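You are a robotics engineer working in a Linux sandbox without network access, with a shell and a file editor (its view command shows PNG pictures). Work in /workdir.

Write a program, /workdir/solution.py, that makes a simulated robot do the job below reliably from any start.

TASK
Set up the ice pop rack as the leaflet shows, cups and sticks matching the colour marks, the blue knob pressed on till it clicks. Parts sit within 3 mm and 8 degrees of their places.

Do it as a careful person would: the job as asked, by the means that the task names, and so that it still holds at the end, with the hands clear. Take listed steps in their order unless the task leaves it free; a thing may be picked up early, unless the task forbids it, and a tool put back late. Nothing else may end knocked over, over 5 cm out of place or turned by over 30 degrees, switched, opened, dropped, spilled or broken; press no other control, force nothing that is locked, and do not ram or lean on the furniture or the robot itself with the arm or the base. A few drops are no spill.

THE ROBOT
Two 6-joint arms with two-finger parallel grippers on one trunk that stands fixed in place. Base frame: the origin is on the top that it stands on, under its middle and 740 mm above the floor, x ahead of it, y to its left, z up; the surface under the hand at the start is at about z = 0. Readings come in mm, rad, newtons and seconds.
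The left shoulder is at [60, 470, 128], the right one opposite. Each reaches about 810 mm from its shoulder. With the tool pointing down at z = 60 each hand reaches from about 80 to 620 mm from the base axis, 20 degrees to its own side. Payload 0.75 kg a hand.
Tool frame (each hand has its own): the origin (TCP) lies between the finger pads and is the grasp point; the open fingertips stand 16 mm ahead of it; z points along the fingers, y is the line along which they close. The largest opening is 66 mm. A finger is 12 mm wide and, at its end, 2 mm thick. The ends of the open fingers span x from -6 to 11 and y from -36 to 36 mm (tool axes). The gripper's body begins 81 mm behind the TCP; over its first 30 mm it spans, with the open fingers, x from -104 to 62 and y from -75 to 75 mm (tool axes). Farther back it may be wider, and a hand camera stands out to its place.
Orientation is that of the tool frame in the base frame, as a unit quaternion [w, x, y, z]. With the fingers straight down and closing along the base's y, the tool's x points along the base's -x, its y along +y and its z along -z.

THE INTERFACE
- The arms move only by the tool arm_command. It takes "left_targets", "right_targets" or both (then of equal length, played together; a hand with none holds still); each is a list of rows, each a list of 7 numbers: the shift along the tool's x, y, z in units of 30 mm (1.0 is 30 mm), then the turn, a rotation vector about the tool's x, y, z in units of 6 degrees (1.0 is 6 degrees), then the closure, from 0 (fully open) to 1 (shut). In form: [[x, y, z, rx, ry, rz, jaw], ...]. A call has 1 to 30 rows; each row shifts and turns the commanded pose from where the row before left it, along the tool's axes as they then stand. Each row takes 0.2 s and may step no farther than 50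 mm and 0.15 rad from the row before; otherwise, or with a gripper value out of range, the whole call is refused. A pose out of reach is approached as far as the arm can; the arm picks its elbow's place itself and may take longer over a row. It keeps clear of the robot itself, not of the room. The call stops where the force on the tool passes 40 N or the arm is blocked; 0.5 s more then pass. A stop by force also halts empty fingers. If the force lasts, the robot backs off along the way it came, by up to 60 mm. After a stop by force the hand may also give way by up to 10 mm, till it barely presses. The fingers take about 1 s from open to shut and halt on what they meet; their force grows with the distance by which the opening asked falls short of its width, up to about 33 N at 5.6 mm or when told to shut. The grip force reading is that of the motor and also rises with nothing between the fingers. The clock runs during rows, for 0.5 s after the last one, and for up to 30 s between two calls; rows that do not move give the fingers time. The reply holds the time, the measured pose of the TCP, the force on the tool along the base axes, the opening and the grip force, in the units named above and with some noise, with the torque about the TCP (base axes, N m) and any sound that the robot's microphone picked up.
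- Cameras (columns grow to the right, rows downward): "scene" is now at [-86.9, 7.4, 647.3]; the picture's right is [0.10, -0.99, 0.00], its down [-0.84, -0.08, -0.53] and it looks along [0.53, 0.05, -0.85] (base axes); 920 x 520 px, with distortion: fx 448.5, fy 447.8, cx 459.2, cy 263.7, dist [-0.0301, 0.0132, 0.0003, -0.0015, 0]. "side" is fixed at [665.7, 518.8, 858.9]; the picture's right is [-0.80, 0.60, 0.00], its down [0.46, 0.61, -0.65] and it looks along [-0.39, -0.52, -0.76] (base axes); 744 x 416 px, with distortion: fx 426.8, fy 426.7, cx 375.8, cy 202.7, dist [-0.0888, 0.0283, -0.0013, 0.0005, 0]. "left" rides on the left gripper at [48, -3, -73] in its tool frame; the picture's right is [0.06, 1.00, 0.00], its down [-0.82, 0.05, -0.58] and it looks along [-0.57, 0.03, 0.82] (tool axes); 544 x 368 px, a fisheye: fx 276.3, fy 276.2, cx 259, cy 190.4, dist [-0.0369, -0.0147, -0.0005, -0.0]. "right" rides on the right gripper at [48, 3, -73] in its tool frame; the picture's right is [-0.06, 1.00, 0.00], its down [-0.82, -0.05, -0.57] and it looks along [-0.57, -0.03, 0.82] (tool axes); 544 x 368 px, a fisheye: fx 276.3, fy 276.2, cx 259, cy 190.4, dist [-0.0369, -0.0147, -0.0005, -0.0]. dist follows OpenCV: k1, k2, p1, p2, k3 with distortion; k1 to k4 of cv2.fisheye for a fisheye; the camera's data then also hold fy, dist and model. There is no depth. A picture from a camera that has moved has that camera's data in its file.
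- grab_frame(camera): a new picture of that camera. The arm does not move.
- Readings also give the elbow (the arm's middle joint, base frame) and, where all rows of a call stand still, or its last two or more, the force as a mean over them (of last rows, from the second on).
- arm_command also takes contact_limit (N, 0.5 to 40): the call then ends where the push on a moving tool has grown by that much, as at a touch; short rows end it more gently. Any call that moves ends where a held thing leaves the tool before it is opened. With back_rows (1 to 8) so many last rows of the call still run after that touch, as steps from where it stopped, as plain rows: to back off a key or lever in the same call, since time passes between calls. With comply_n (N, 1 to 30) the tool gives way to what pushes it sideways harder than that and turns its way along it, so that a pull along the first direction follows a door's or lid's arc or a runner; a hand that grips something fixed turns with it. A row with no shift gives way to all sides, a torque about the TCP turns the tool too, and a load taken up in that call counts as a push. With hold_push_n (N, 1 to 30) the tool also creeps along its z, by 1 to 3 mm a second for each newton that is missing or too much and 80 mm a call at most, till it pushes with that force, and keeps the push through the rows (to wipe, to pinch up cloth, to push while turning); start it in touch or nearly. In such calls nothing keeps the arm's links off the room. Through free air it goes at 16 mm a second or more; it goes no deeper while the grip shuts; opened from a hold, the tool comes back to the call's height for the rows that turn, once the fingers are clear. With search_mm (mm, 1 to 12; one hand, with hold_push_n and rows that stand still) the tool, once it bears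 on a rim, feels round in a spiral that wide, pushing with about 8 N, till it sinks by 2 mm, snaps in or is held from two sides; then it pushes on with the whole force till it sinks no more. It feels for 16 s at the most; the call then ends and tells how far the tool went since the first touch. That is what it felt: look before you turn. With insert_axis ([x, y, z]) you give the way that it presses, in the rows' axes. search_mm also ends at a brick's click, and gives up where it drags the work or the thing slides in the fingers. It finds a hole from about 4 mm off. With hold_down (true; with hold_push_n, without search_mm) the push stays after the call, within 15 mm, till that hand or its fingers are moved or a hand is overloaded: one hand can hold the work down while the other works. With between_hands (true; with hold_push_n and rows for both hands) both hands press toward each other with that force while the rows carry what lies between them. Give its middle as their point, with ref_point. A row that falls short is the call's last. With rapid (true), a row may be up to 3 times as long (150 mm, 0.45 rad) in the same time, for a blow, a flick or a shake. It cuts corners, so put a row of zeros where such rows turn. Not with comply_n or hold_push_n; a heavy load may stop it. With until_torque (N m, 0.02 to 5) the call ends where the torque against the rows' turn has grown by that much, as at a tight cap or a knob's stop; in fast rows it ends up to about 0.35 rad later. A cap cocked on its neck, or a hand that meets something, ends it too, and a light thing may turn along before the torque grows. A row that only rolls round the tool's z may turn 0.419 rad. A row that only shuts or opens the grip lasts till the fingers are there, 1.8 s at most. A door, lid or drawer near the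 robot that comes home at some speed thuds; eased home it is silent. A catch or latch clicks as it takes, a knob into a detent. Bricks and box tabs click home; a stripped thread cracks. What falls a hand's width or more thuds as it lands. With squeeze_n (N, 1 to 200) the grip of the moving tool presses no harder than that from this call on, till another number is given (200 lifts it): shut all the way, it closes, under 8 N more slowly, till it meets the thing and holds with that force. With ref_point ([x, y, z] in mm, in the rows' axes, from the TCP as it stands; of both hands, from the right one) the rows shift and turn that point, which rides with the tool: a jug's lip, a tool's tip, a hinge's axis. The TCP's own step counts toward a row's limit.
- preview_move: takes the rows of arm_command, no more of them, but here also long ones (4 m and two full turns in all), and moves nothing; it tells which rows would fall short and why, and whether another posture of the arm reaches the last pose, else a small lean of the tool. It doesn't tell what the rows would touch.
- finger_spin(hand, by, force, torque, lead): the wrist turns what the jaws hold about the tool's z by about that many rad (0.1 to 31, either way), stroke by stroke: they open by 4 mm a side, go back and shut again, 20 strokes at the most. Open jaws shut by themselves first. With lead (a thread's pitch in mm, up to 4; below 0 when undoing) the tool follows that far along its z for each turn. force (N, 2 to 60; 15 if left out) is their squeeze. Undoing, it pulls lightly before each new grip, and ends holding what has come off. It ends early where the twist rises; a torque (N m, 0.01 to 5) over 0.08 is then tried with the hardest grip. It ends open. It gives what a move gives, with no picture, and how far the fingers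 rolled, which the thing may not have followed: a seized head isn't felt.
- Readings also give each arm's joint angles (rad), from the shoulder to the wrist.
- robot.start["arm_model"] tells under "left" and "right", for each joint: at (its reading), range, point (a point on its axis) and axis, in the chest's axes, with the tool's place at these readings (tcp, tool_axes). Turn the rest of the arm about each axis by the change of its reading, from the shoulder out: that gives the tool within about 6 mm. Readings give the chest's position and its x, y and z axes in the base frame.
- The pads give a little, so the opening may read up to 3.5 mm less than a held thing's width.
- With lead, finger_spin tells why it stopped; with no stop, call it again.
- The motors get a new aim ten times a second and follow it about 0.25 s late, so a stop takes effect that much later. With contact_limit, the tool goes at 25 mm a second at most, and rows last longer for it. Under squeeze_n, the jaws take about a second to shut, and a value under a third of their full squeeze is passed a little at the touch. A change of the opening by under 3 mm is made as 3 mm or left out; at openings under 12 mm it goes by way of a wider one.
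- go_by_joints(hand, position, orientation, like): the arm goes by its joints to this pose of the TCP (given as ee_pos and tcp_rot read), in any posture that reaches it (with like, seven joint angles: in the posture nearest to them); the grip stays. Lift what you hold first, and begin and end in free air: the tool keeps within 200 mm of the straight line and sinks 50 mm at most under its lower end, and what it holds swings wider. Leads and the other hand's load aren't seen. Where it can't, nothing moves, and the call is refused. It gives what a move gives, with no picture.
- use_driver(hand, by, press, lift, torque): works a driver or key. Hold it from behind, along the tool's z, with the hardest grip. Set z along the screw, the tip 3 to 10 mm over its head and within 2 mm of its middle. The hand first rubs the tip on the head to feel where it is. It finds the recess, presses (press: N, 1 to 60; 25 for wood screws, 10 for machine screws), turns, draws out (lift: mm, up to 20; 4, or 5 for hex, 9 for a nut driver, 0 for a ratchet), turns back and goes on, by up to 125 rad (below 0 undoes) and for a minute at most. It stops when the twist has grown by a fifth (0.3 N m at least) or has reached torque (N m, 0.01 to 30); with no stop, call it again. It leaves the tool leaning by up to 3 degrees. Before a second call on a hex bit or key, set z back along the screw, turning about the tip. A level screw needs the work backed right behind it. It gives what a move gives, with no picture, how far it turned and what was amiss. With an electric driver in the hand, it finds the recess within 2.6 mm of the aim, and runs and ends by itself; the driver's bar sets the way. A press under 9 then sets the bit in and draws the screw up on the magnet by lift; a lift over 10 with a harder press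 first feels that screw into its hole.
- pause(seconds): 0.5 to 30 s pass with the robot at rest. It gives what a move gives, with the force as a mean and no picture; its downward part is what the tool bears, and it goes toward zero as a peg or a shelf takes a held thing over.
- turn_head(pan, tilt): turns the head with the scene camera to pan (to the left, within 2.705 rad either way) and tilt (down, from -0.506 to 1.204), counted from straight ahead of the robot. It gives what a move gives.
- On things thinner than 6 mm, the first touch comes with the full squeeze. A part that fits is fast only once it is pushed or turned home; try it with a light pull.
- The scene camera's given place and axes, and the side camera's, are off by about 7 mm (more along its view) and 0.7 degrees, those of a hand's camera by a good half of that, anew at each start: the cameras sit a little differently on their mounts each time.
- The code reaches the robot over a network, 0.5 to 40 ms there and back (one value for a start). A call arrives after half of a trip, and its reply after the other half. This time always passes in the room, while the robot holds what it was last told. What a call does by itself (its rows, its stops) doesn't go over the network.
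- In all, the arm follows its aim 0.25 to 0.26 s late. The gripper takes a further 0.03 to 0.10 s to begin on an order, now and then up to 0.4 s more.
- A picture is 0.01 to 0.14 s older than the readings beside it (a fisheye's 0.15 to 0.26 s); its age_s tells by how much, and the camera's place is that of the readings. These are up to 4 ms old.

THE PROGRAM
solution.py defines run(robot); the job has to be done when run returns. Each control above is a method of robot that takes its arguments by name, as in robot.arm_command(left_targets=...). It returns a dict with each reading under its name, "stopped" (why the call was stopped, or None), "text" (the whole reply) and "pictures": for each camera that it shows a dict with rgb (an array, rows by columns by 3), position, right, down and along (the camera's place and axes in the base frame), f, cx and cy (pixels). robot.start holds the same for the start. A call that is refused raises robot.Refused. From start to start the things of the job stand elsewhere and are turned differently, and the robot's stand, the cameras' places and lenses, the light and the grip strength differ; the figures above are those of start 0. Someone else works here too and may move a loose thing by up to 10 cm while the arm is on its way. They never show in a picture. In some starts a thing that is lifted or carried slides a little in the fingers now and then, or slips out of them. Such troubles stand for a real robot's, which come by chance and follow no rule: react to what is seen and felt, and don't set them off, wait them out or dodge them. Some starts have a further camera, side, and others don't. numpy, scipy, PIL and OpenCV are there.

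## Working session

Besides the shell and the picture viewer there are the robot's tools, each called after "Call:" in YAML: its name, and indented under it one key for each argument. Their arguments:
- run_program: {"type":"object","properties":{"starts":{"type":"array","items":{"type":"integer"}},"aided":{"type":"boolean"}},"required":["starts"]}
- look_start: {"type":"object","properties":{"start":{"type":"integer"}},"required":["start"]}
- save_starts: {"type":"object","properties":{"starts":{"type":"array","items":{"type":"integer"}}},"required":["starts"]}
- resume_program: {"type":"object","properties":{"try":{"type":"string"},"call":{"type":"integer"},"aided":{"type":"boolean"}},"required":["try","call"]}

Start 0 reads:
time_s: 0.0
left_ee_pos: [284.1, 60.0, 294.8]
left_tcp_rot: [-0.003, 0.0, 1.0, 0.006]
left_contact_force: [1.1, -1.1, 1.1]
left_torque: [0.07, 0.0, 0.01]
left_width: 66.0
left_finger_force: 0.1
left_joint angles: [1.07, 0.534, 0.0, 0.557, 0.0, 2.065, 1.07]
left_elbow: [158.0, 291.2, 355.8]
right_ee_pos: [313.7, -164.6, 260.6]
right_tcp_rot: [-0.003, 0.0, 1.0, -0.004]
right_contact_force: [-0.3, -0.5, 0.4]
right_torque: [-0.02, 0.0, 0.02]
right_width: 66.0
right_finger_force: 0.1
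right_joint angles: [0.878, 0.147, 0.0, 1.278, 0.002, 1.73, 0.876]
right_elbow: [126.1, -391.1, 416.1]
chest position: [0.1, 0.2, 128.0]
chest axes: [[1.0, -0.0002, 0.0], [0.0002, 1.0, 0.0], [0.0, 0.0, 1.0]]
head pan, tilt: [0.099, 1.009]
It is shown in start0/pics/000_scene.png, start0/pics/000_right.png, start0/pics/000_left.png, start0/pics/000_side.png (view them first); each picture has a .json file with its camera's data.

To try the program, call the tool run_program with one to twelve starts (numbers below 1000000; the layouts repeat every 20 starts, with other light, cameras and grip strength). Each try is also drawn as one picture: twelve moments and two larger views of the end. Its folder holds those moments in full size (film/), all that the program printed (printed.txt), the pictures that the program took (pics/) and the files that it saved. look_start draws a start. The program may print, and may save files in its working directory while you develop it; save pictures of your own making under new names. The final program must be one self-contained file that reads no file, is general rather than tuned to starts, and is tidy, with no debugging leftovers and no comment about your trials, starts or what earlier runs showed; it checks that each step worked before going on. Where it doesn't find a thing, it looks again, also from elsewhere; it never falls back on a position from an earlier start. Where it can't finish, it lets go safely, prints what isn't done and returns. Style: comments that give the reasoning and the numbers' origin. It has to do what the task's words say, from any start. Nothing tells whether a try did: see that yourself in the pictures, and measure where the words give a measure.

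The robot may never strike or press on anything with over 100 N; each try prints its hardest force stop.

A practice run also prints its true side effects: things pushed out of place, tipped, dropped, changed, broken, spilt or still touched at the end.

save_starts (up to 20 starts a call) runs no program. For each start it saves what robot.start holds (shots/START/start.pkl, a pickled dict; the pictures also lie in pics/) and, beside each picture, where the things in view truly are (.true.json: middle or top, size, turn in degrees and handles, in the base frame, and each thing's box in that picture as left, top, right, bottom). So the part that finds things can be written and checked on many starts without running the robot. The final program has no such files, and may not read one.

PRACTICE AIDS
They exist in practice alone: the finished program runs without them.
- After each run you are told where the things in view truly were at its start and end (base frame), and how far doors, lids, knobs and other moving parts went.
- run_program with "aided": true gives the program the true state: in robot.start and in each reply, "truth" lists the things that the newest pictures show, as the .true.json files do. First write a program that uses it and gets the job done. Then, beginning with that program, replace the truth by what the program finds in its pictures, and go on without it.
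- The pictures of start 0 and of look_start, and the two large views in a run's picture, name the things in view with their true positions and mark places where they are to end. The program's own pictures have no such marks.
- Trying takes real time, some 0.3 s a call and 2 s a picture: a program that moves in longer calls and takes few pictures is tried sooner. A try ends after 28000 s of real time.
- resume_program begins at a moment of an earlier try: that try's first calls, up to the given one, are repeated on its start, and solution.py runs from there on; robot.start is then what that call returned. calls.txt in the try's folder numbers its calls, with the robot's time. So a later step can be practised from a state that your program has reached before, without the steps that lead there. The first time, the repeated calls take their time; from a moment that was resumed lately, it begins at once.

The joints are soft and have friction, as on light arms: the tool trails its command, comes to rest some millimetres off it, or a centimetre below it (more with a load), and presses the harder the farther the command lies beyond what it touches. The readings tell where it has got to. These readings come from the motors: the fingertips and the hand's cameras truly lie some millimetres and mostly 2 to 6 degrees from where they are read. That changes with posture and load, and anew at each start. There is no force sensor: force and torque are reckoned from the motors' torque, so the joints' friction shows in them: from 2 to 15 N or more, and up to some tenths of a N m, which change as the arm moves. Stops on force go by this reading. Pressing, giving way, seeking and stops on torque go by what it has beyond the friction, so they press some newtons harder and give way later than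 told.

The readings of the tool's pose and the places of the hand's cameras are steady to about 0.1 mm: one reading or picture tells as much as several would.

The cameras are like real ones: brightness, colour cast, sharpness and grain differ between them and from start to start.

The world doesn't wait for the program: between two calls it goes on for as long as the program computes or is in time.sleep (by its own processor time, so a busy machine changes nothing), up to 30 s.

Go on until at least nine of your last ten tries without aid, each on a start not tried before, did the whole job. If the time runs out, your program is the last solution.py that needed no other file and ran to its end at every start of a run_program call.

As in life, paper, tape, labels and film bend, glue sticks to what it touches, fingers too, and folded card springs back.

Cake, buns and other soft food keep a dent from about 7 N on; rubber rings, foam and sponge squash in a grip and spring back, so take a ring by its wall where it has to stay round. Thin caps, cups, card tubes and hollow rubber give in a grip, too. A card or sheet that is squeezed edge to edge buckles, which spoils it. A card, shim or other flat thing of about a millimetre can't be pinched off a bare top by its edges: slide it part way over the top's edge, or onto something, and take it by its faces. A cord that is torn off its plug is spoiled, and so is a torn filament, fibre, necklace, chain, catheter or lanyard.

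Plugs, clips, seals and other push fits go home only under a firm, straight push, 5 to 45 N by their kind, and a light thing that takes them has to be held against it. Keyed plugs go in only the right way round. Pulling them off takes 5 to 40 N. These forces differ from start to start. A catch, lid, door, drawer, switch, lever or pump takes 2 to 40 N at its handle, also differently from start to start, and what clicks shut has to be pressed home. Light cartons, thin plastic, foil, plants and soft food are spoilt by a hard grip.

```bash
cd /workdir; ls -laR . | head -60; for f in start0/pics/*.json; do echo $f; cat $f; echo; done; nproc; free -g; python3 -c "import cv2, scipy, numpy; print(cv2.__version__, scipy.__version__, numpy.__version__)"; python3 --version; pip list 2>/dev/null
```

```text
.:
total 16
drwxr-xr-x  4 agent agent 4096 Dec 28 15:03 .
drwxr-xr-x 22 root  root  4096 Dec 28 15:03 ..
drwxr-xr-x  2 agent agent 4096 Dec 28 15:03 pics
drwxr-xr-x  3 agent agent 4096 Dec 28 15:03 start0

./pics:
total 8
drwxr-xr-x 2 agent agent 4096 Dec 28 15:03 .
drwxr-xr-x 4 agent agent 4096 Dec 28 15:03 ..

./start0:
total 12
drwxr-xr-x 3 agent agent 4096 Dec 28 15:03 .
drwxr-xr-x 4 agent agent 4096 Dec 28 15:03 ..
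drwxr-xr-x 2 agent agent 4096 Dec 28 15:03 pics

./start0/pics:
total 1740
drwxr-xr-x 2 agent agent   4096 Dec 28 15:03 .
drwxr-xr-x 3 agent agent   4096 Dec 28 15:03 ..
-rw-r--r-- 1 agent agent    268 Jan  1  1970 000_left.json
-rw-r--r-- 1 agent agent 330420 Jan  1  1970 000_left.png
-rw-r--r-- 1 agent agent    271 Jan  1  1970 000_right.json
-rw-r--r-- 1 agent agent 300059 Jan  1  1970 000_right.png
-rw-r--r-- 1 agent agent    270 Jan  1  1970 000_scene.json
-rw-r--r-- 1 agent agent 634435 Jan  1  1970 000_scene.png
-rw-r--r-- 1 agent agent    270 Jan  1  1970 000_side.json
-rw-r--r-- 1 agent agent 484678 Jan  1  1970 000_side.png
start0/pics/000_left.json
{"position": [236.2, 56.7, 367.6], "right": [-0.0581, 0.9982, 0.0132], "down": [0.8211, 0.0402, 0.5694], "along": [0.5678, 0.0439, -0.822], "f": 276.3, "cx": 259.0, "cy": 190.4, "fy": 276.2, "dist": [-0.0369, -0.0147, -0.0005, -0.0], "model": "fisheye", "age_s": 0.23}
start0/pics/000_right.json
{"position": [266.8, -161.2, 334.9], "right": [0.0605, 0.9982, -0.008], "down": [0.8217, -0.0453, 0.5681], "along": [0.5667, -0.041, -0.8229], "f": 276.3, "cx": 259.0, "cy": 190.4, "fy": 276.2, "dist": [-0.0369, -0.0147, -0.0005, -0.0], "model": "fisheye", "age_s": 0.17}
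start0/pics/000_scene.json
{"position": [-86.9, 7.4, 647.3], "right": [0.0996, -0.995, 0.0], "down": [-0.842, -0.0843, -0.5328], "along": [0.5301, 0.0531, -0.8462], "f": 448.5, "cx": 459.2, "cy": 263.7, "fy": 447.8, "dist": [-0.0301, 0.0132, 0.0003, -0.0015, 0], "model": "radial", "age_s": 0.041}
start0/pics/000_side.json
{"position": [665.7, 518.8, 858.9], "right": [-0.797, 0.604, 0.0], "down": [0.4598, 0.6068, -0.6484], "along": [-0.3916, -0.5168, -0.7613], "f": 426.8, "cx": 375.8, "cy": 202.7, "fy": 426.7, "dist": [-0.0888, 0.0283, -0.0013, 0.0005, 0], "model": "radial", "age_s": 0.1}
2
               total        used        free      shared  buff/cache   available
Mem:               3           0           3           0           0           3
Swap:              0           0           0
4.12.0 1.16.1 2.3.5
Python 3.13.15
```

View /workdir/start0/pics/000_scene.png

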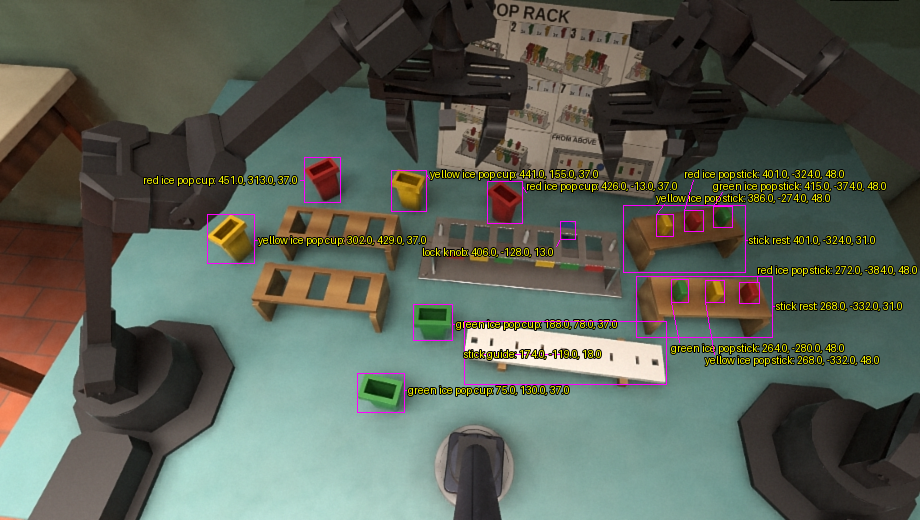

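View /workdir/start0/pics/000_right.png

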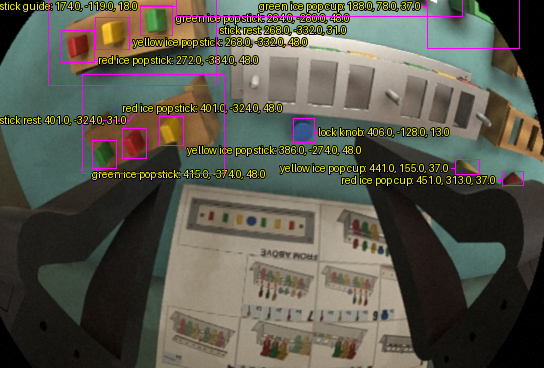

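View /workdir/start0/pics/000_left.png

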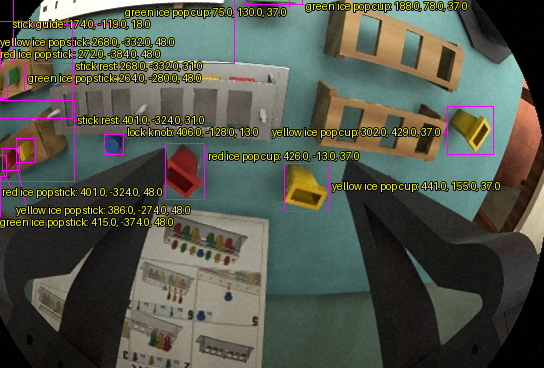

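View /workdir/start0/pics/000_side.png

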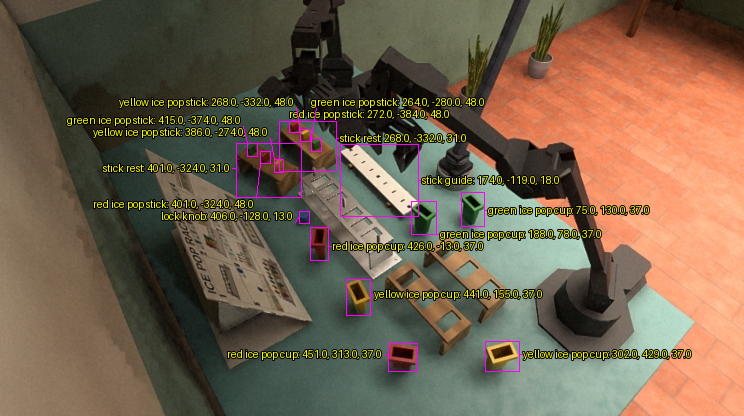

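Call:
save_starts:
  starts: [0,1,2,3,4,5,6,7,8,9,10,11,12,13,14,15,16,17,18,19]

```text
shots/0: start.pkl, pics/000_scene.true.json, pics/000_right.true.json, pics/000_left.true.json, pics/000_side.true.json
shots/1: start.pkl, pics/000_scene.true.json, pics/000_right.true.json, pics/000_left.true.json, pics/000_side.true.json
shots/2: start.pkl, pics/000_scene.true.json, pics/000_right.true.json, pics/000_left.true.json, pics/000_side.true.json
shots/3: start.pkl, pics/000_scene.true.json, pics/000_right.true.json, pics/000_left.true.json, pics/000_side.true.json
shots/4: start.pkl, pics/000_scene.true.json, pics/000_right.true.json, pics/000_left.true.json, pics/000_side.true.json
shots/5: start.pkl, pics/000_scene.true.json, pics/000_right.true.json, pics/000_left.true.json, pics/000_side.true.json
shots/6: start.pkl, pics/000_scene.true.json, pics/000_right.true.json, pics/000_left.true.json, pics/000_side.true.json
shots/7: start.pkl, pics/000_scene.true.json, pics/000_right.true.json, pics/000_left.true.json, pics/000_side.true.json
shots/8: start.pkl, pics/000_scene.true.json, pics/000_right.true.json, pics/000_left.true.json, pics/000_side.true.json
shots/9: start.pkl, pics/000_scene.true.json, pics/000_right.true.json, pics/000_left.true.json, pics/000_side.true.json
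shots/10: start.pkl, pics/000_scene.true.json, pics/000_right.true.json, pics/000_left.true.json, pics/000_side.true.json
shots/11: start.pkl, pics/000_scene.true.json, pics/000_right.true.json, pics/000_left.true.json, pics/000_side.true.json
shots/12: start.pkl, pics/000_scene.true.json, pics/000_right.true.json, pics/000_left.true.json, pics/000_side.true.json
shots/13: start.pkl, pics/000_scene.true.json, pics/000_right.true.json, pics/000_left.true.json, pics/000_side.true.json
shots/14: start.pkl, pics/000_scene.true.json, pics/000_right.true.json, pics/000_left.true.json, pics/000_side.true.json
shots/15: start.pkl, pics/000_scene.true.json, pics/000_right.true.json, pics/000_left.true.json, pics/000_side.true.json
shots/16: start.pkl, pics/000_scene.true.json, pics/000_right.true.json, pics/000_left.true.json, pics/000_side.true.json
shots/17: start.pkl, pics/000_scene.true.json, pics/000_right.true.json, pics/000_left.true.json, pics/000_side.true.json
shots/18: start.pkl, pics/000_scene.true.json, pics/000_right.true.json, pics/000_left.true.json, pics/000_side.true.json
shots/19: start.pkl, pics/000_scene.true.json, pics/000_right.true.json, pics/000_left.true.json, pics/000_side.true.json
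```

```bash
cd /workdir; ls -R shots | head -40; cat shots/0/pics/*scene*.true.json
```

```text
shots:
0
1
10
11
12
13
14
15
16
17
18
19
2
3
4
5
6
7
8
9

shots/0:
pics
start.pkl

shots/0/pics:
000_left.json
000_left.png
000_left.true.json
000_right.json
000_right.png
000_right.true.json
000_scene.json
000_scene.png
000_scene.true.json
000_side.json
000_side.png
000_side.true.json

{"time_s": 0.0, "things": [{"name": "red ice pop cup", "centre": [451.0, 313.0, 37.0], "size": [32.0, 52.0, 74.0], "yaw": -137.0, "tilt": 0, "foot_top_z": [0.0, 74.0], "box": [304, 157, 340, 202]}, {"name": "red ice pop stick", "centre": [272.0, -384.0, 48.0], "size": [12.0, 24.0, 84.0], "yaw": -85.0, "tilt": 0, "foot_top_z": [6.0, 90.0], "box": [739, 282, 759, 303]}, {"name": "yellow ice pop cup", "centre": [302.0, 429.0, 37.0], "size": [32.0, 52.0, 74.0], "yaw": -114.0, "tilt": 0, "foot_top_z": [0.0, 74.0], "box": [207, 214, 254, 263]}, {"name": "yellow ice pop stick", "centre": [386.0, -274.0, 48.0], "size": [12.0, 24.0, 84.0], "yaw": -74.0, "tilt": 0, "foot_top_z": [6.0, 90.0], "box": [656, 214, 673, 236]}, {"name": "green ice pop cup", "centre": [188.0, 78.0, 37.0], "size": [32.0, 52.0, 74.0], "yaw": -176.0, "tilt": 0, "foot_top_z": [0.0, 74.0], "box": [413, 304, 452, 340]}, {"name": "green ice pop stick", "centre": [264.0, -280.0, 48.0], "size": [12.0, 24.0, 84.0], "yaw": -85.0, "tilt": 0, "foot_top_z": [6.0, 90.0], "box": [671, 279, 688, 302]}, {"name": "yellow ice pop cup", "centre": [441.0, 155.0, 37.0], "size": [32.0, 52.0, 74.0], "yaw": -13.0, "tilt": 0, "foot_top_z": [0.0, 74.0], "box": [391, 170, 426, 211]}, {"name": "yellow ice pop stick", "centre": [268.0, -332.0, 48.0], "size": [12.0, 24.0, 84.0], "yaw": -85.0, "tilt": 0, "foot_top_z": [6.0, 90.0], "box": [705, 280, 724, 302]},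 {"name": "green ice pop cup", "centre": [75.0, 130.0, 37.0], "size": [32.0, 52.0, 74.0], "yaw": 174.0, "tilt": 0, "foot_top_z": [0.0, 74.0], "box": [357, 373, 404, 412]}, {"name": "green ice pop stick", "centre": [415.0, -374.0, 48.0], "size": [12.0, 24.0, 84.0], "yaw": -74.0, "tilt": 0, "foot_top_z": [6.0, 90.0], "box": [713, 206, 732, 227]}, {"name": "red ice pop cup", "centre": [426.0, -13.0, 37.0], "size": [32.0, 52.0, 74.0], "yaw": 140.0, "tilt": 0, "foot_top_z": [0.0, 74.0], "box": [487, 181, 522, 223]}, {"name": "red ice pop stick", "centre": [401.0, -324.0, 48.0], "size": [12.0, 24.0, 84.0], "yaw": -74.0, "tilt": 0, "foot_top_z": [6.0, 90.0], "box": [684, 210, 703, 231]}, {"name": "stick guide", "centre": [174.0, -119.0, 18.0], "size": [292.0, 56.0, 8.0], "yaw": -91.0, "tilt": 0, "foot_top_z": [14.0, 22.0], "box": [464, 321, 666, 384]}, {"name": "lock knob", "centre": [406.0, -128.0, 13.0], "size": [26.0, 26.0, 26.0], "yaw": -142.0, "tilt": 0, "foot_top_z": [0.0, 26.0], "box": [560, 221, 575, 239]}, {"name": "stick rest", "centre": [268.0, -332.0, 31.0], "size": [168.0, 76.0, 62.0], "yaw": -85.0, "tilt": 0, "foot_top_z": [0.0, 62.0], "box": [636, 276, 772, 337]}, {"name": "stick rest", "centre": [401.0, -324.0, 31.0], "size": [168.0, 76.0, 62.0], "yaw": -74.0, "tilt": 0, "foot_top_z": [0.0, 62.0], "box": [623, 205, 745, 272]}]}
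```

```bash
cd /workdir; python3 -c "
import pickle, numpy as np, json
s=pickle.load(open('shots/0/start.pkl','rb'))
for k,v in s.items():
    if k=='pictures':
        for c,p in v.items(): print(c,{a:(b.shape if a=='rgb' else b) for a,b in p.items()})
    else: print(k,repr(v))
for i in range(20):
    s=pickle.load(open(f'shots/{i}/start.pkl','rb'))
    print(i,s['left_ee_pos'],s['right_ee_pos'],s.get('chest position'),s['pictures']['scene']['position'],s['pictures']['scene']['f'],s['pictures']['left']['f'],list(s['pictures']))
import cv2
for k in range(0,20,4):
    ims=[cv2.imread(f'shots/{i}/pics/000_scene.png') for i in range(k,k+4)]
    cv2.imwrite(f'/tmp/m{k}.png',np.vstack([np.hstack(ims[:2]),np.hstack(ims[2:])]))
"
```

```text
stopped None
text 'time_s: 0.0\nleft_ee_pos: [284.1, 60.0, 294.8]\nleft_tcp_rot: [-0.003, 0.0, 1.0, 0.006]\nleft_contact_force: [1.1, -1.1, 1.1]\nleft_torque: [0.07, 0.0, 0.01]\nleft_width: 66.0\nleft_finger_force: 0.1\nleft_joint angles: [1.07, 0.534, 0.0, 0.557, 0.0, 2.065, 1.07]\nleft_elbow: [158.0, 291.2, 355.8]\nright_ee_pos: [313.7, -164.6, 260.6]\nright_tcp_rot: [-0.003, 0.0, 1.0, -0.004]\nright_contact_force: [-0.3, -0.5, 0.4]\nright_torque: [-0.02, 0.0, 0.02]\nright_width: 66.0\nright_finger_force: 0.1\nright_joint angles: [0.878, 0.147, 0.0, 1.278, 0.002, 1.73, 0.876]\nright_elbow: [126.1, -391.1, 416.1]\nchest position: [0.1, 0.2, 128.0]\nchest axes: [[1.0, -0.0002, 0.0], [0.0002, 1.0, 0.0], [0.0, 0.0, 1.0]]\nhead pan, tilt: [0.099, 1.009]'
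time_s 0.0
left_ee_pos [284.1, 60.0, 294.8]
left_tcp_rot [-0.003, 0.0, 1.0, 0.006]
left_contact_force [1.1, -1.1, 1.1]
left_torque [0.07, 0.0, 0.01]
left_width 66.0
left_finger_force 0.1
left_joint angles [1.07, 0.534, 0.0, 0.557, 0.0, 2.065, 1.07]
left_elbow [158.0, 291.2, 355.8]
right_ee_pos [313.7, -164.6, 260.6]
right_tcp_rot [-0.003, 0.0, 1.0, -0.004]
right_contact_force [-0.3, -0.5, 0.4]
right_torque [-0.02, 0.0, 0.02]
right_width 66.0
right_finger_force 0.1
right_joint angles [0.878, 0.147, 0.0, 1.278, 0.002, 1.73, 0.876]
right_elbow [126.1, -391.1, 416.1]
chest position [0.1, 0.2, 128.0]
chest axes [[1.0, -0.0002, 0.0], [0.0002, 1.0, 0.0], [0.0, 0.0, 1.0]]
head pan, tilt [0.099, 1.009]
scene {'position': array([-86.9,   7.4, 647.3]), 'right': array([ 0.0996, -0.995 ,  0.    ]), 'down': array([-0.842 , -0.0843, -0.5328]), 'along': array([ 0.5301,  0.0531, -0.8462]), 'f': 448.5, 'cx': 459.2, 'cy': 263.7, 'fy': 447.8, 'dist': array([-0.0301,  0.0132,  0.0003, -0.0015,  0.    ]), 'model': 'radial', 'age_s': 0.041, 'rgb': (520, 920, 3)}
right {'position': array([ 266.8, -161.2,  334.9]), 'right': array([ 0.0605,  0.9982, -0.008 ]), 'down': array([ 0.8217, -0.0453,  0.5681]), 'along': array([ 0.5667, -0.041 , -0.8229]), 'f': 276.3, 'cx': 259.0, 'cy': 190.4, 'fy': 276.2, 'dist': array([-0.0369, -0.0147, -0.0005, -0.    ]), 'model': 'fisheye', 'age_s': 0.17, 'rgb': (368, 544, 3)}
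left {'position': array([236.2,  56.7, 367.6]), 'right': array([-0.0581,  0.9982,  0.0132]), 'down': array([0.8211, 0.0402, 0.5694]), 'along': array([ 0.5678,  0.0439, -0.822 ]), 'f': 276.3, 'cx': 259.0, 'cy': 190.4, 'fy': 276.2, 'dist': array([-0.0369, -0.0147, -0.0005, -0.    ]), 'model': 'fisheye', 'age_s': 0.23, 'rgb': (368, 544, 3)}
side {'position': array([665.7, 518.8, 858.9]), 'right': array([-0.797,  0.604,  0.   ]), 'down': array([ 0.4598,  0.6068, -0.6484]), 'along': array([-0.3916, -0.5168, -0.7613]), 'f': 426.8, 'cx': 375.8, 'cy': 202.7, 'fy': 426.7, 'dist': array([-0.0888,  0.0283, -0.0013,  0.0005,  0.    ]), 'model': 'radial', 'age_s': 0.1, 'rgb': (416, 744, 3)}
arm_model {'left': {'at': [1.07024, 0.53407, 0.0, 0.55659, 0.00035, 2.06542, 1.06901], 'range': [[-3.05433, 3.05433], [-1.81514, 1.22173], [0.0, 0.0], [0.03491, 3.10669], [-3.05433, 3.05433], [-1.8326, 2.19911], [-3.05433, 3.05433]], 'point': [[60.0, 470.0, -48.0], [60.0, 470.0, 0.0], [60.0, 470.0, 0.0], [157.9, 291.0, 227.9], [243.0, 135.4, 320.3], [285.6, 57.6, 366.5], [284.8, 58.9, 261.8]], 'axis': [[0.0, 0.0, -1.0], [0.8773, 0.4799, 0.0], [0.0, 0.0, 0.0], [0.8773, 0.4799, 0.0], [-0.4256, 0.7781, -0.4619], [0.8774, 0.4797, -0.0003], [0.0072, -0.0126, 0.9999]], 'slides': [False, False, False, False, False, False, False], 'tcp': [284.2, 60.1, 166.8], 'tool_axes': [[-1.0, 0.0006, 0.0064], [0.0006, 0.9999, 0.0126], [-0.0064, 0.0126, -0.9999]]}, 'right': {'at': [0.87738, 0.14643, 0.0, 1.27688, 0.0014, 1.7298, 0.8765], 'range': [[-3.05433, 3.05433], [-1.81514, 1.22173], [0.0, 0.0], [0.03491, 3.10669], [-3.05433, 3.05433], [-1.8326, 2.19911], [-3.05433, 3.05433]], 'point': [[60.0, -470.0, -48.0], [60.0, -470.0, 0.0], [60.0, -470.0, 0.0], [125.7, -391.0, 288.1], [252.1, -238.9, 317.5], [315.3, -162.8,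 332.2], [314.5, -163.6, 227.5]], 'axis': [[0.0, 0.0, 1.0], [-0.769, 0.6392, 0.0], [0.0, 0.0, 0.0], [-0.769, 0.6392, 0.0], [0.6323, 0.7607, 0.1469], [-0.7692, 0.6391, 0.0014], [-0.0085, -0.0079, -0.9999]], 'slides': [False, False, False, False, False, False, False], 'tcp': [313.7, -164.4, 132.5], 'tool_axes': [[-1.0, -0.0003, 0.0077], [-0.0003, 1.0, -0.0079], [-0.0077, -0.0079, -0.9999]]}}
0 [284.1, 60.0, 294.8] [313.7, -164.6, 260.6] [0.1, 0.2, 128.0] [-86.9   7.4 647.3] 448.5 276.3 ['scene', 'right', 'left', 'side']
1 [333.8, 119.9, 259.6] [314.6, -162.5, 261.1] [-0.1, 0.1, 127.9] [-8.770e+01  6.000e-01  6.461e+02] 380.0 276.3 ['scene', 'right', 'left', 'side']
2 [329.3, 131.5, 260.2] [322.4, -147.5, 260.3] [-0.1, 0.0, 128.0] [-87.   -1.6 646.9] 413.2 276.3 ['scene', 'right', 'left', 'side']
3 [318.4, 156.3, 287.2] [320.0, -152.4, 260.4] [-0.1, 0.2, 128.0] [-88.2   7.  645.9] 387.9 276.3 ['scene', 'right', 'left', 'side']
4 [349.6, 61.0, 259.5] [298.7, -191.3, 311.5] [0.0, 0.1, 128.1] [-91.4  18.3 644.8] 333.7 276.3 ['scene', 'right', 'left', 'side']
5 [287.1, 45.3, 258.8] [342.7, -240.2, 261.2] [0.1, -0.1, 128.3] [-80.8   6.  645. ] 331.9 276.3 ['scene', 'right', 'left', 'side']
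6 [340.6, 98.0, 259.0] [306.9, -177.4, 260.5] [-0.1, 0.1, 127.8] [-92.5  17.1 643.4] 357.2 276.3 ['scene', 'right', 'left', 'side']
7 [341.7, 95.5, 259.4] [309.7, -172.5, 261.4] [0.1, -0.2, 128.0] [-91.1  -6.  643. ] 324.4 276.3 ['scene', 'right', 'left', 'side']
8 [287.5, 42.3, 259.2] [275.3, -223.4, 308.1] [-0.0, 0.1, 128.0] [-87.   10.3 647.6] 374.8 276.3 ['scene', 'right', 'left', 'side']
9 [282.9, 64.3, 294.9] [305.1, -180.0, 260.8] [0.1, -0.1, 128.1] [-86.5  -0.9 647.2] 400.9 276.3 ['scene', 'right', 'left', 'side']
10 [333.5, 120.9, 259.7] [302.0, -185.6, 261.4] [0.1, -0.1, 128.1] [-86.1   6.1 648. ] 331.5 276.3 ['scene', 'right', 'left', 'side']
11 [348.5, 66.5, 258.0] [321.1, -268.3, 261.2] [-0.0, 0.1, 128.0] [-86.8  -5.1 647.2] 433.1 276.3 ['scene', 'right', 'left', 'side']
12 [348.1, 68.6, 258.8] [327.3, -261.2, 262.0] [-0.2, 0.0, 127.9] [-89.1   2.  644.6] 408.8 276.3 ['scene', 'right', 'left', 'side']
13 [300.3, 470.4, 326.1] [288.9, -406.5, 344.2] [0.0, -0.0, 128.1] [-95.  -11.8 640.2] 351.7 276.3 ['scene', 'right', 'left', 'side']
14 [322.3, 147.8, 260.9] [338.0, -106.6, 259.3] [-0.1, -0.0, 128.1] [-89.4  13.2 645.5] 368.2 276.3 ['scene', 'right', 'left', 'side']
15 [319.7, 152.6, 260.5] [324.6, -141.8, 260.2] [-0.0, 0.1, 128.0] [-89.5   0.7 644.3] 400.6 276.3 ['scene', 'right', 'left', 'side']
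16 [301.6, 186.1, 260.8] [341.9, -93.9, 258.6] [-0.0, 0.0, 128.0] [-85.   -1.5 649. ] 354.2 276.3 ['scene', 'right', 'left', 'side']
17 [329.5, 131.6, 259.8] [312.6, -167.2, 260.7] [0.2, 0.0, 128.2] [-87.1   7.1 647.1] 369.7 276.3 ['scene', 'right', 'left', 'side']
18 [305.8, 178.5, 261.1] [333.8, -118.2, 260.1] [0.0, -0.1, 128.0] [-87.8  20.8 649. ] 396.9 276.3 ['scene', 'right', 'left', 'side']
19 [323.0, 146.6, 260.0] [274.1, -94.3, 290.8] [0.1, -0.1, 128.0] [-92.1  12.  642.8] 435.4 276.3 ['scene', 'right', 'left', 'side']
```

View /tmp/m0.png

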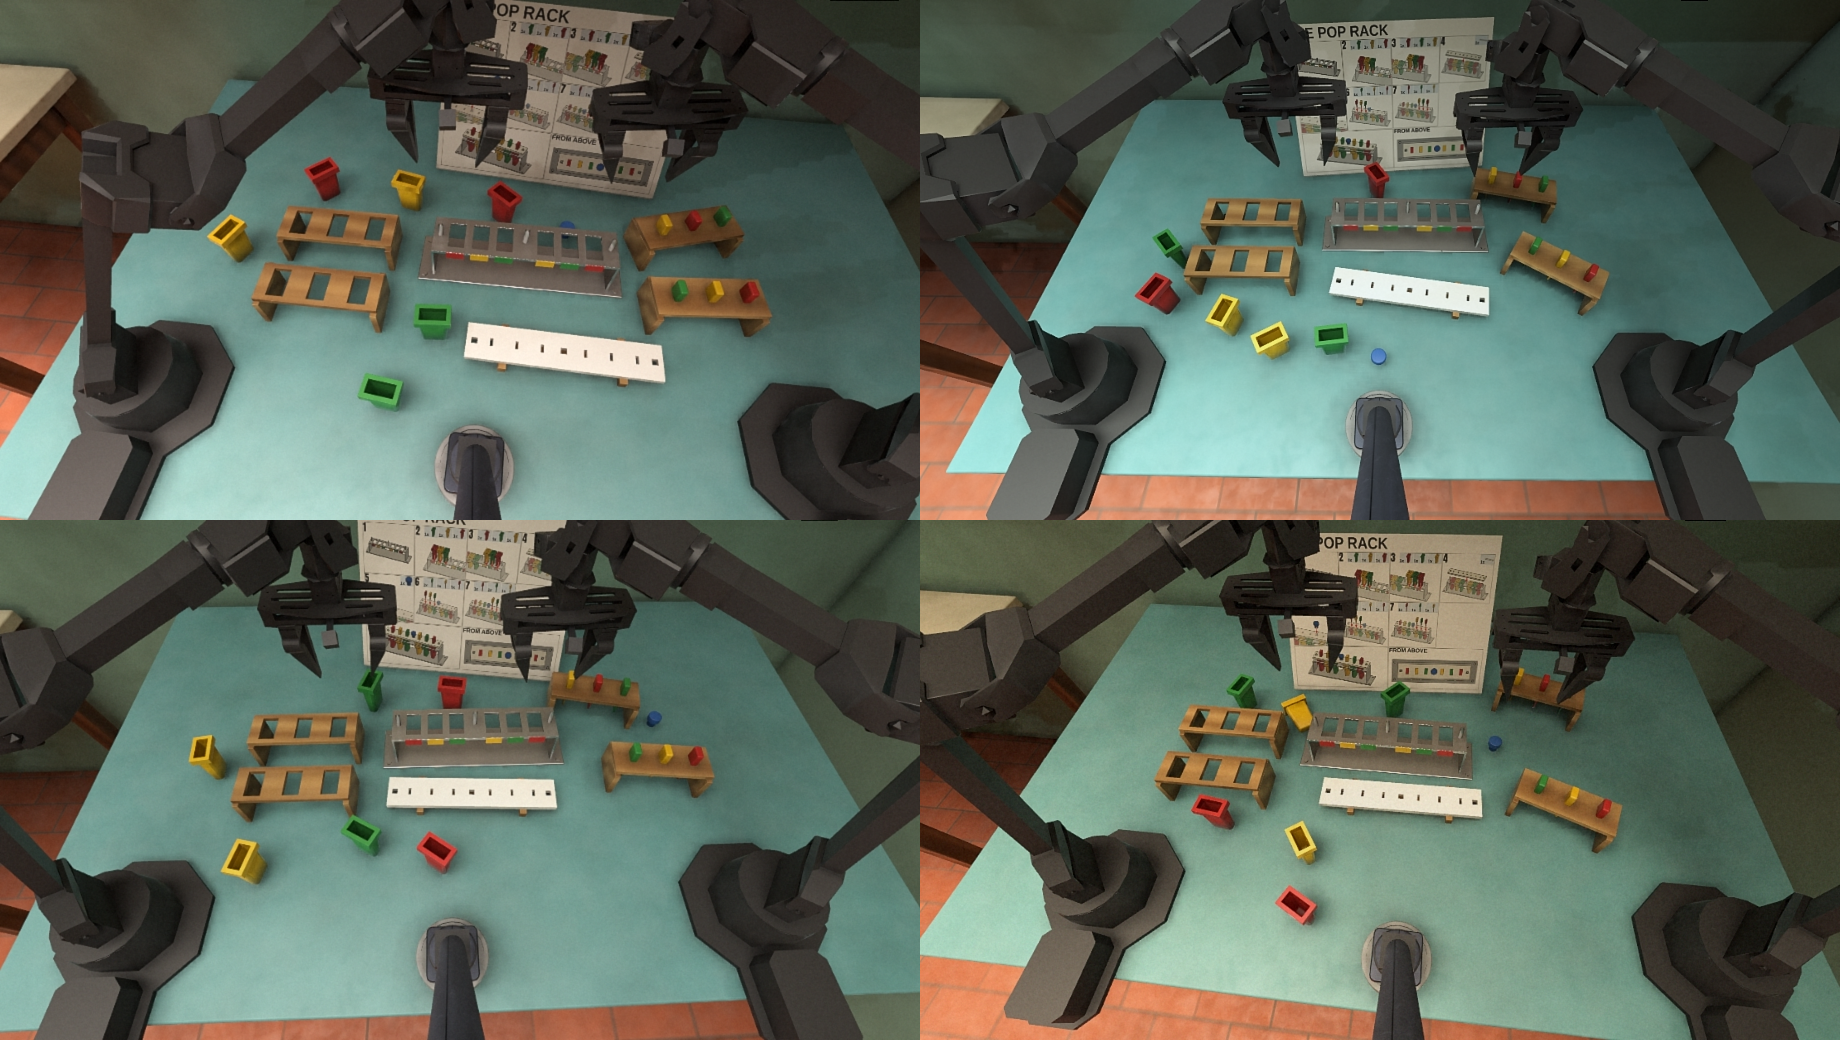

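View /tmp/m4.png

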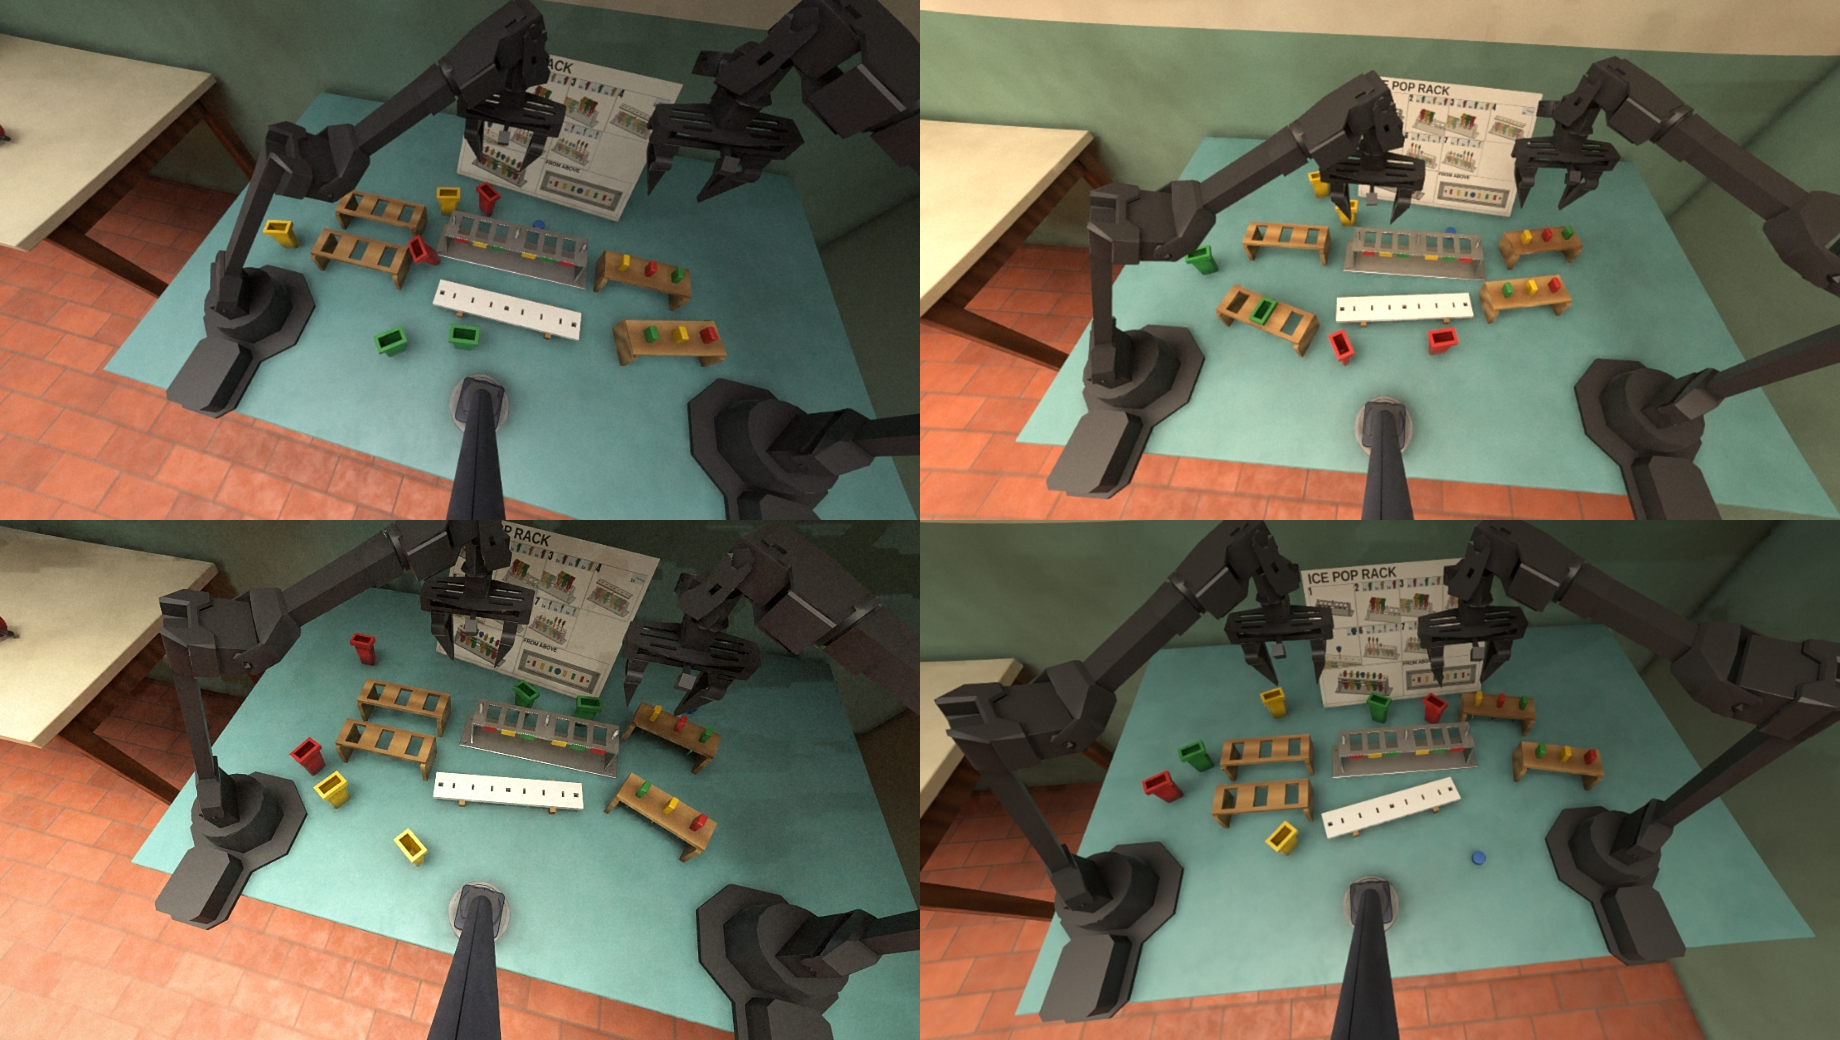

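```bash
cd /workdir; python3 -c "
import cv2, numpy as np
ims=[cv2.imread(f'shots/{i}/pics/000_scene.png')[110:440,160:800] for i in range(8,20)]
cv2.imwrite('/tmp/m8.png',np.vstack([np.hstack(ims[k:k+3]) for k in range(0,12,3)]))
import json,glob
for i in range(20):
    T={}
    for f in glob.glob(f'shots/{i}/pics/*.true.json'):
        for t in json.load(open(f))['things']:
            T[(t['name'],tuple(t['centre']))]=t
    print(i,' | '.join(f\"{n.replace('ice pop ','').replace('stick ','').replace('lock ','')[:5]} {c[0]:.0f},{c[1]:.0f},{c[2]:.0f} {t['yaw']:.0f}\" for (n,c),t in sorted(T.items()) if 'pop stick' not in n))
"
```

```text
0 green 75,130,37 174 | green 188,78,37 -176 | knob 406,-128,13 -142 | red c 426,-13,37 140 | red c 451,313,37 -137 | guide 174,-119,18 -91 | rest 268,-332,31 -85 | rest 401,-324,31 -74 | yello 302,429,37 -114 | yello 441,155,37 -13
1 cup r 270,255,33 -90 | cup r 385,255,33 -90 | green 129,78,37 -172 | green 305,396,37 -47 | knob 111,2,13 6 | red c 209,390,37 65 | red c 486,11,37 -59 | guide 237,-54,18 -98 | yello 124,175,37 30 | yello 169,261,37 73
2 cup r 270,255,33 -90 | cup r 385,255,33 -90 | green 177,134,37 150 | green 492,143,37 -107 | knob 429,-414,13 104 | red c 144,19,37 144 | red c 480,-13,37 171 | guide 268,-41,18 -93 | yello 140,308,37 -103 | yello 339,420,37 98
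3 green 475,361,37 72 | green 485,44,37 -133 | knob 417,-162,13 -159 | red c 52,151,37 -28 | red c 195,329,37 173 | guide 274,15,18 -89 | rest 272,-269,31 -111 | woode 274,15,7 -89 | yello 153,166,37 -55 | yello 454,241,13 36
4 green 59,176,37 38 | green 101,53,37 -172 | knob 415,-46,13 -124 | red c 264,177,37 -54 | red c 438,83,37 -40 | guide 191,-13,18 -90 | rest 322,-271,31 -91 | woode 191,-13,7 -90 | yello 225,492,37 -168 | yello 410,169,37 -167
5 green 184,251,41 -107 | green 311,434,37 -157 | knob 465,-139,13 104 | red c 128,89,37 120 | red c 157,-101,37 -166 | guide 242,-28,18 -83 | rest 279,-287,31 -79 | rest 427,-352,31 -78 | yello 486,125,37 2 | yello 586,212,37 -157
6 cup r 385,255,33 -90 | green 463,-133,37 7 | green 464,3,37 144 | knob 565,-378,13 30 | red c 204,394,37 -113 | red c 526,404,37 178 | guide 243,-5,18 -81 | rest 253,-290,31 -114 | yello 72,136,37 -35 | yello 145,314,37 -122
7 cup r 220,205,33 -90 | cup r 335,205,33 -90 | green 341,364,37 23 | green 447,-51,37 151 | knob 70,-216,13 18 | red c 268,421,37 27 | red c 430,-183,37 134 | guide 195,-58,18 -77 | yello 129,157,37 -132 | yello 486,200,37 19
8 green 156,131,37 -44 | green 367,435,37 44 | knob 118,-79,13 -13 | red c 75,241,37 -98 | red c 473,-94,37 21 | guide 250,-71,18 -93 | rest 259,-364,31 -98 | woode 250,-71,7 -93 | yello 448,422,37 152 | yello 478,212,37 1
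9 green 152,-94,37 174 | green 191,204,37 -1 | knob 494,-465,13 60 | red c 83,85,37 33 | red c 458,-62,37 109 | guide 267,-6,18 -90 | rest 238,-333,31 -89 | rest 432,-349,31 -91 | yello 155,364,37 123 | yello 478,397,37 152
10 cup r 270,255,33 -90 | cup r 385,255,33 -90 | green 486,330,37 47 | green 560,307,37 -30 | knob 117,-50,13 2 | red c 94,211,37 -132 | red c 445,105,37 2 | guide 272,-91,18 -93 | yello 117,100,37 -116 | yello 226,433,37 -138
11 green 121,116,37 56 | green 485,-15,37 -123 | knob 488,-110,13 -147 | red c 361,136,38 -92 | red c 471,139,37 165 | guide 263,-65,18 -95 | rest 289,-330,31 -103 | rest 426,-385,31 -75 | yello 160,338,37 -178 | yello 346,454,37 -71
12 green 251,114,37 -168 | green 479,245,37 -22 | knob 103,-193,13 74 | red c 181,144,37 126 | red c 370,289,41 -90 | guide 275,-94,18 -93 | rest 279,-354,31 -96 | rest 506,-330,31 -118 | yello 65,259,37 11 | yello 480,60,37 140
13 green 81,-69,37 99 | green 132,87,37 -82 | knob 196,-227,13 -176 | red c 460,-166,37 76 | red c 482,27,37 -142 | guide 278,-169,18 -93 | rest 266,-448,31 -113 | rest 464,-484,31 -94 | yello 137,250,37 120 | yello 287,185,41 -95
14 green 91,83,37 -2 | green 421,247,37 -13 | knob 110,-60,13 59 | red c 8,277,37 -49 | red c 446,42,37 -46 | guide 214,15,18 -87 | rest 277,-295,31 -90 | rest 419,-263,31 -80 | yello 408,544,37 175 | yello 485,421,37 11
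15 green 128,91,37 85 | green 472,198,37 59 | knob 172,-239,13 107 | red c 143,256,37 -96 | red c 464,271,37 169 | guide 266,31,18 -89 | rest 312,-258,31 -91 | woode 266,31,7 -89 | yello 74,309,37 -21 | yello 103,161,37 39
16 cup r 270,355,33 -90 | cup r 385,355,33 -90 | green 465,-77,37 -169 | green 469,481,37 113 | knob 320,-32,13 8 | red c 154,161,37 -116 | red c 483,229,37 -80 | guide 255,50,18 -90 | yello 165,257,37 28 | yello 489,330,37 -2
17 green 426,-73,37 -102 | green 448,373,37 122 | knob 133,-92,13 12 | red c 92,233,37 -69 | red c 411,294,37 11 | guide 217,-4,18 -84 | rest 223,-270,31 -79 | rest 359,-289,31 -97 | yello 92,102,37 -141 | yello 408,478,37 151
18 green 149,281,37 172 | green 261,509,37 83 | knob 165,-213,13 -177 | red c 413,234,38 96 | red c 479,366,37 -19 | guide 251,67,18 -91 | rest 315,-274,31 -78 | rest 429,-266,31 -89 | yello 127,155,37 -27 | yello 506,138,37 108
19 cup r 270,305,33 -90 | cup r 385,305,33 -90 | green 230,466,37 34 | green 450,116,37 -110 | knob 503,3,13 -123 | red c 143,218,37 -18 | red c 493,225,37 -144 | guide 244,20,18 -94 | yello 123,13,37 -12 | yello 191,301,37 -5
```

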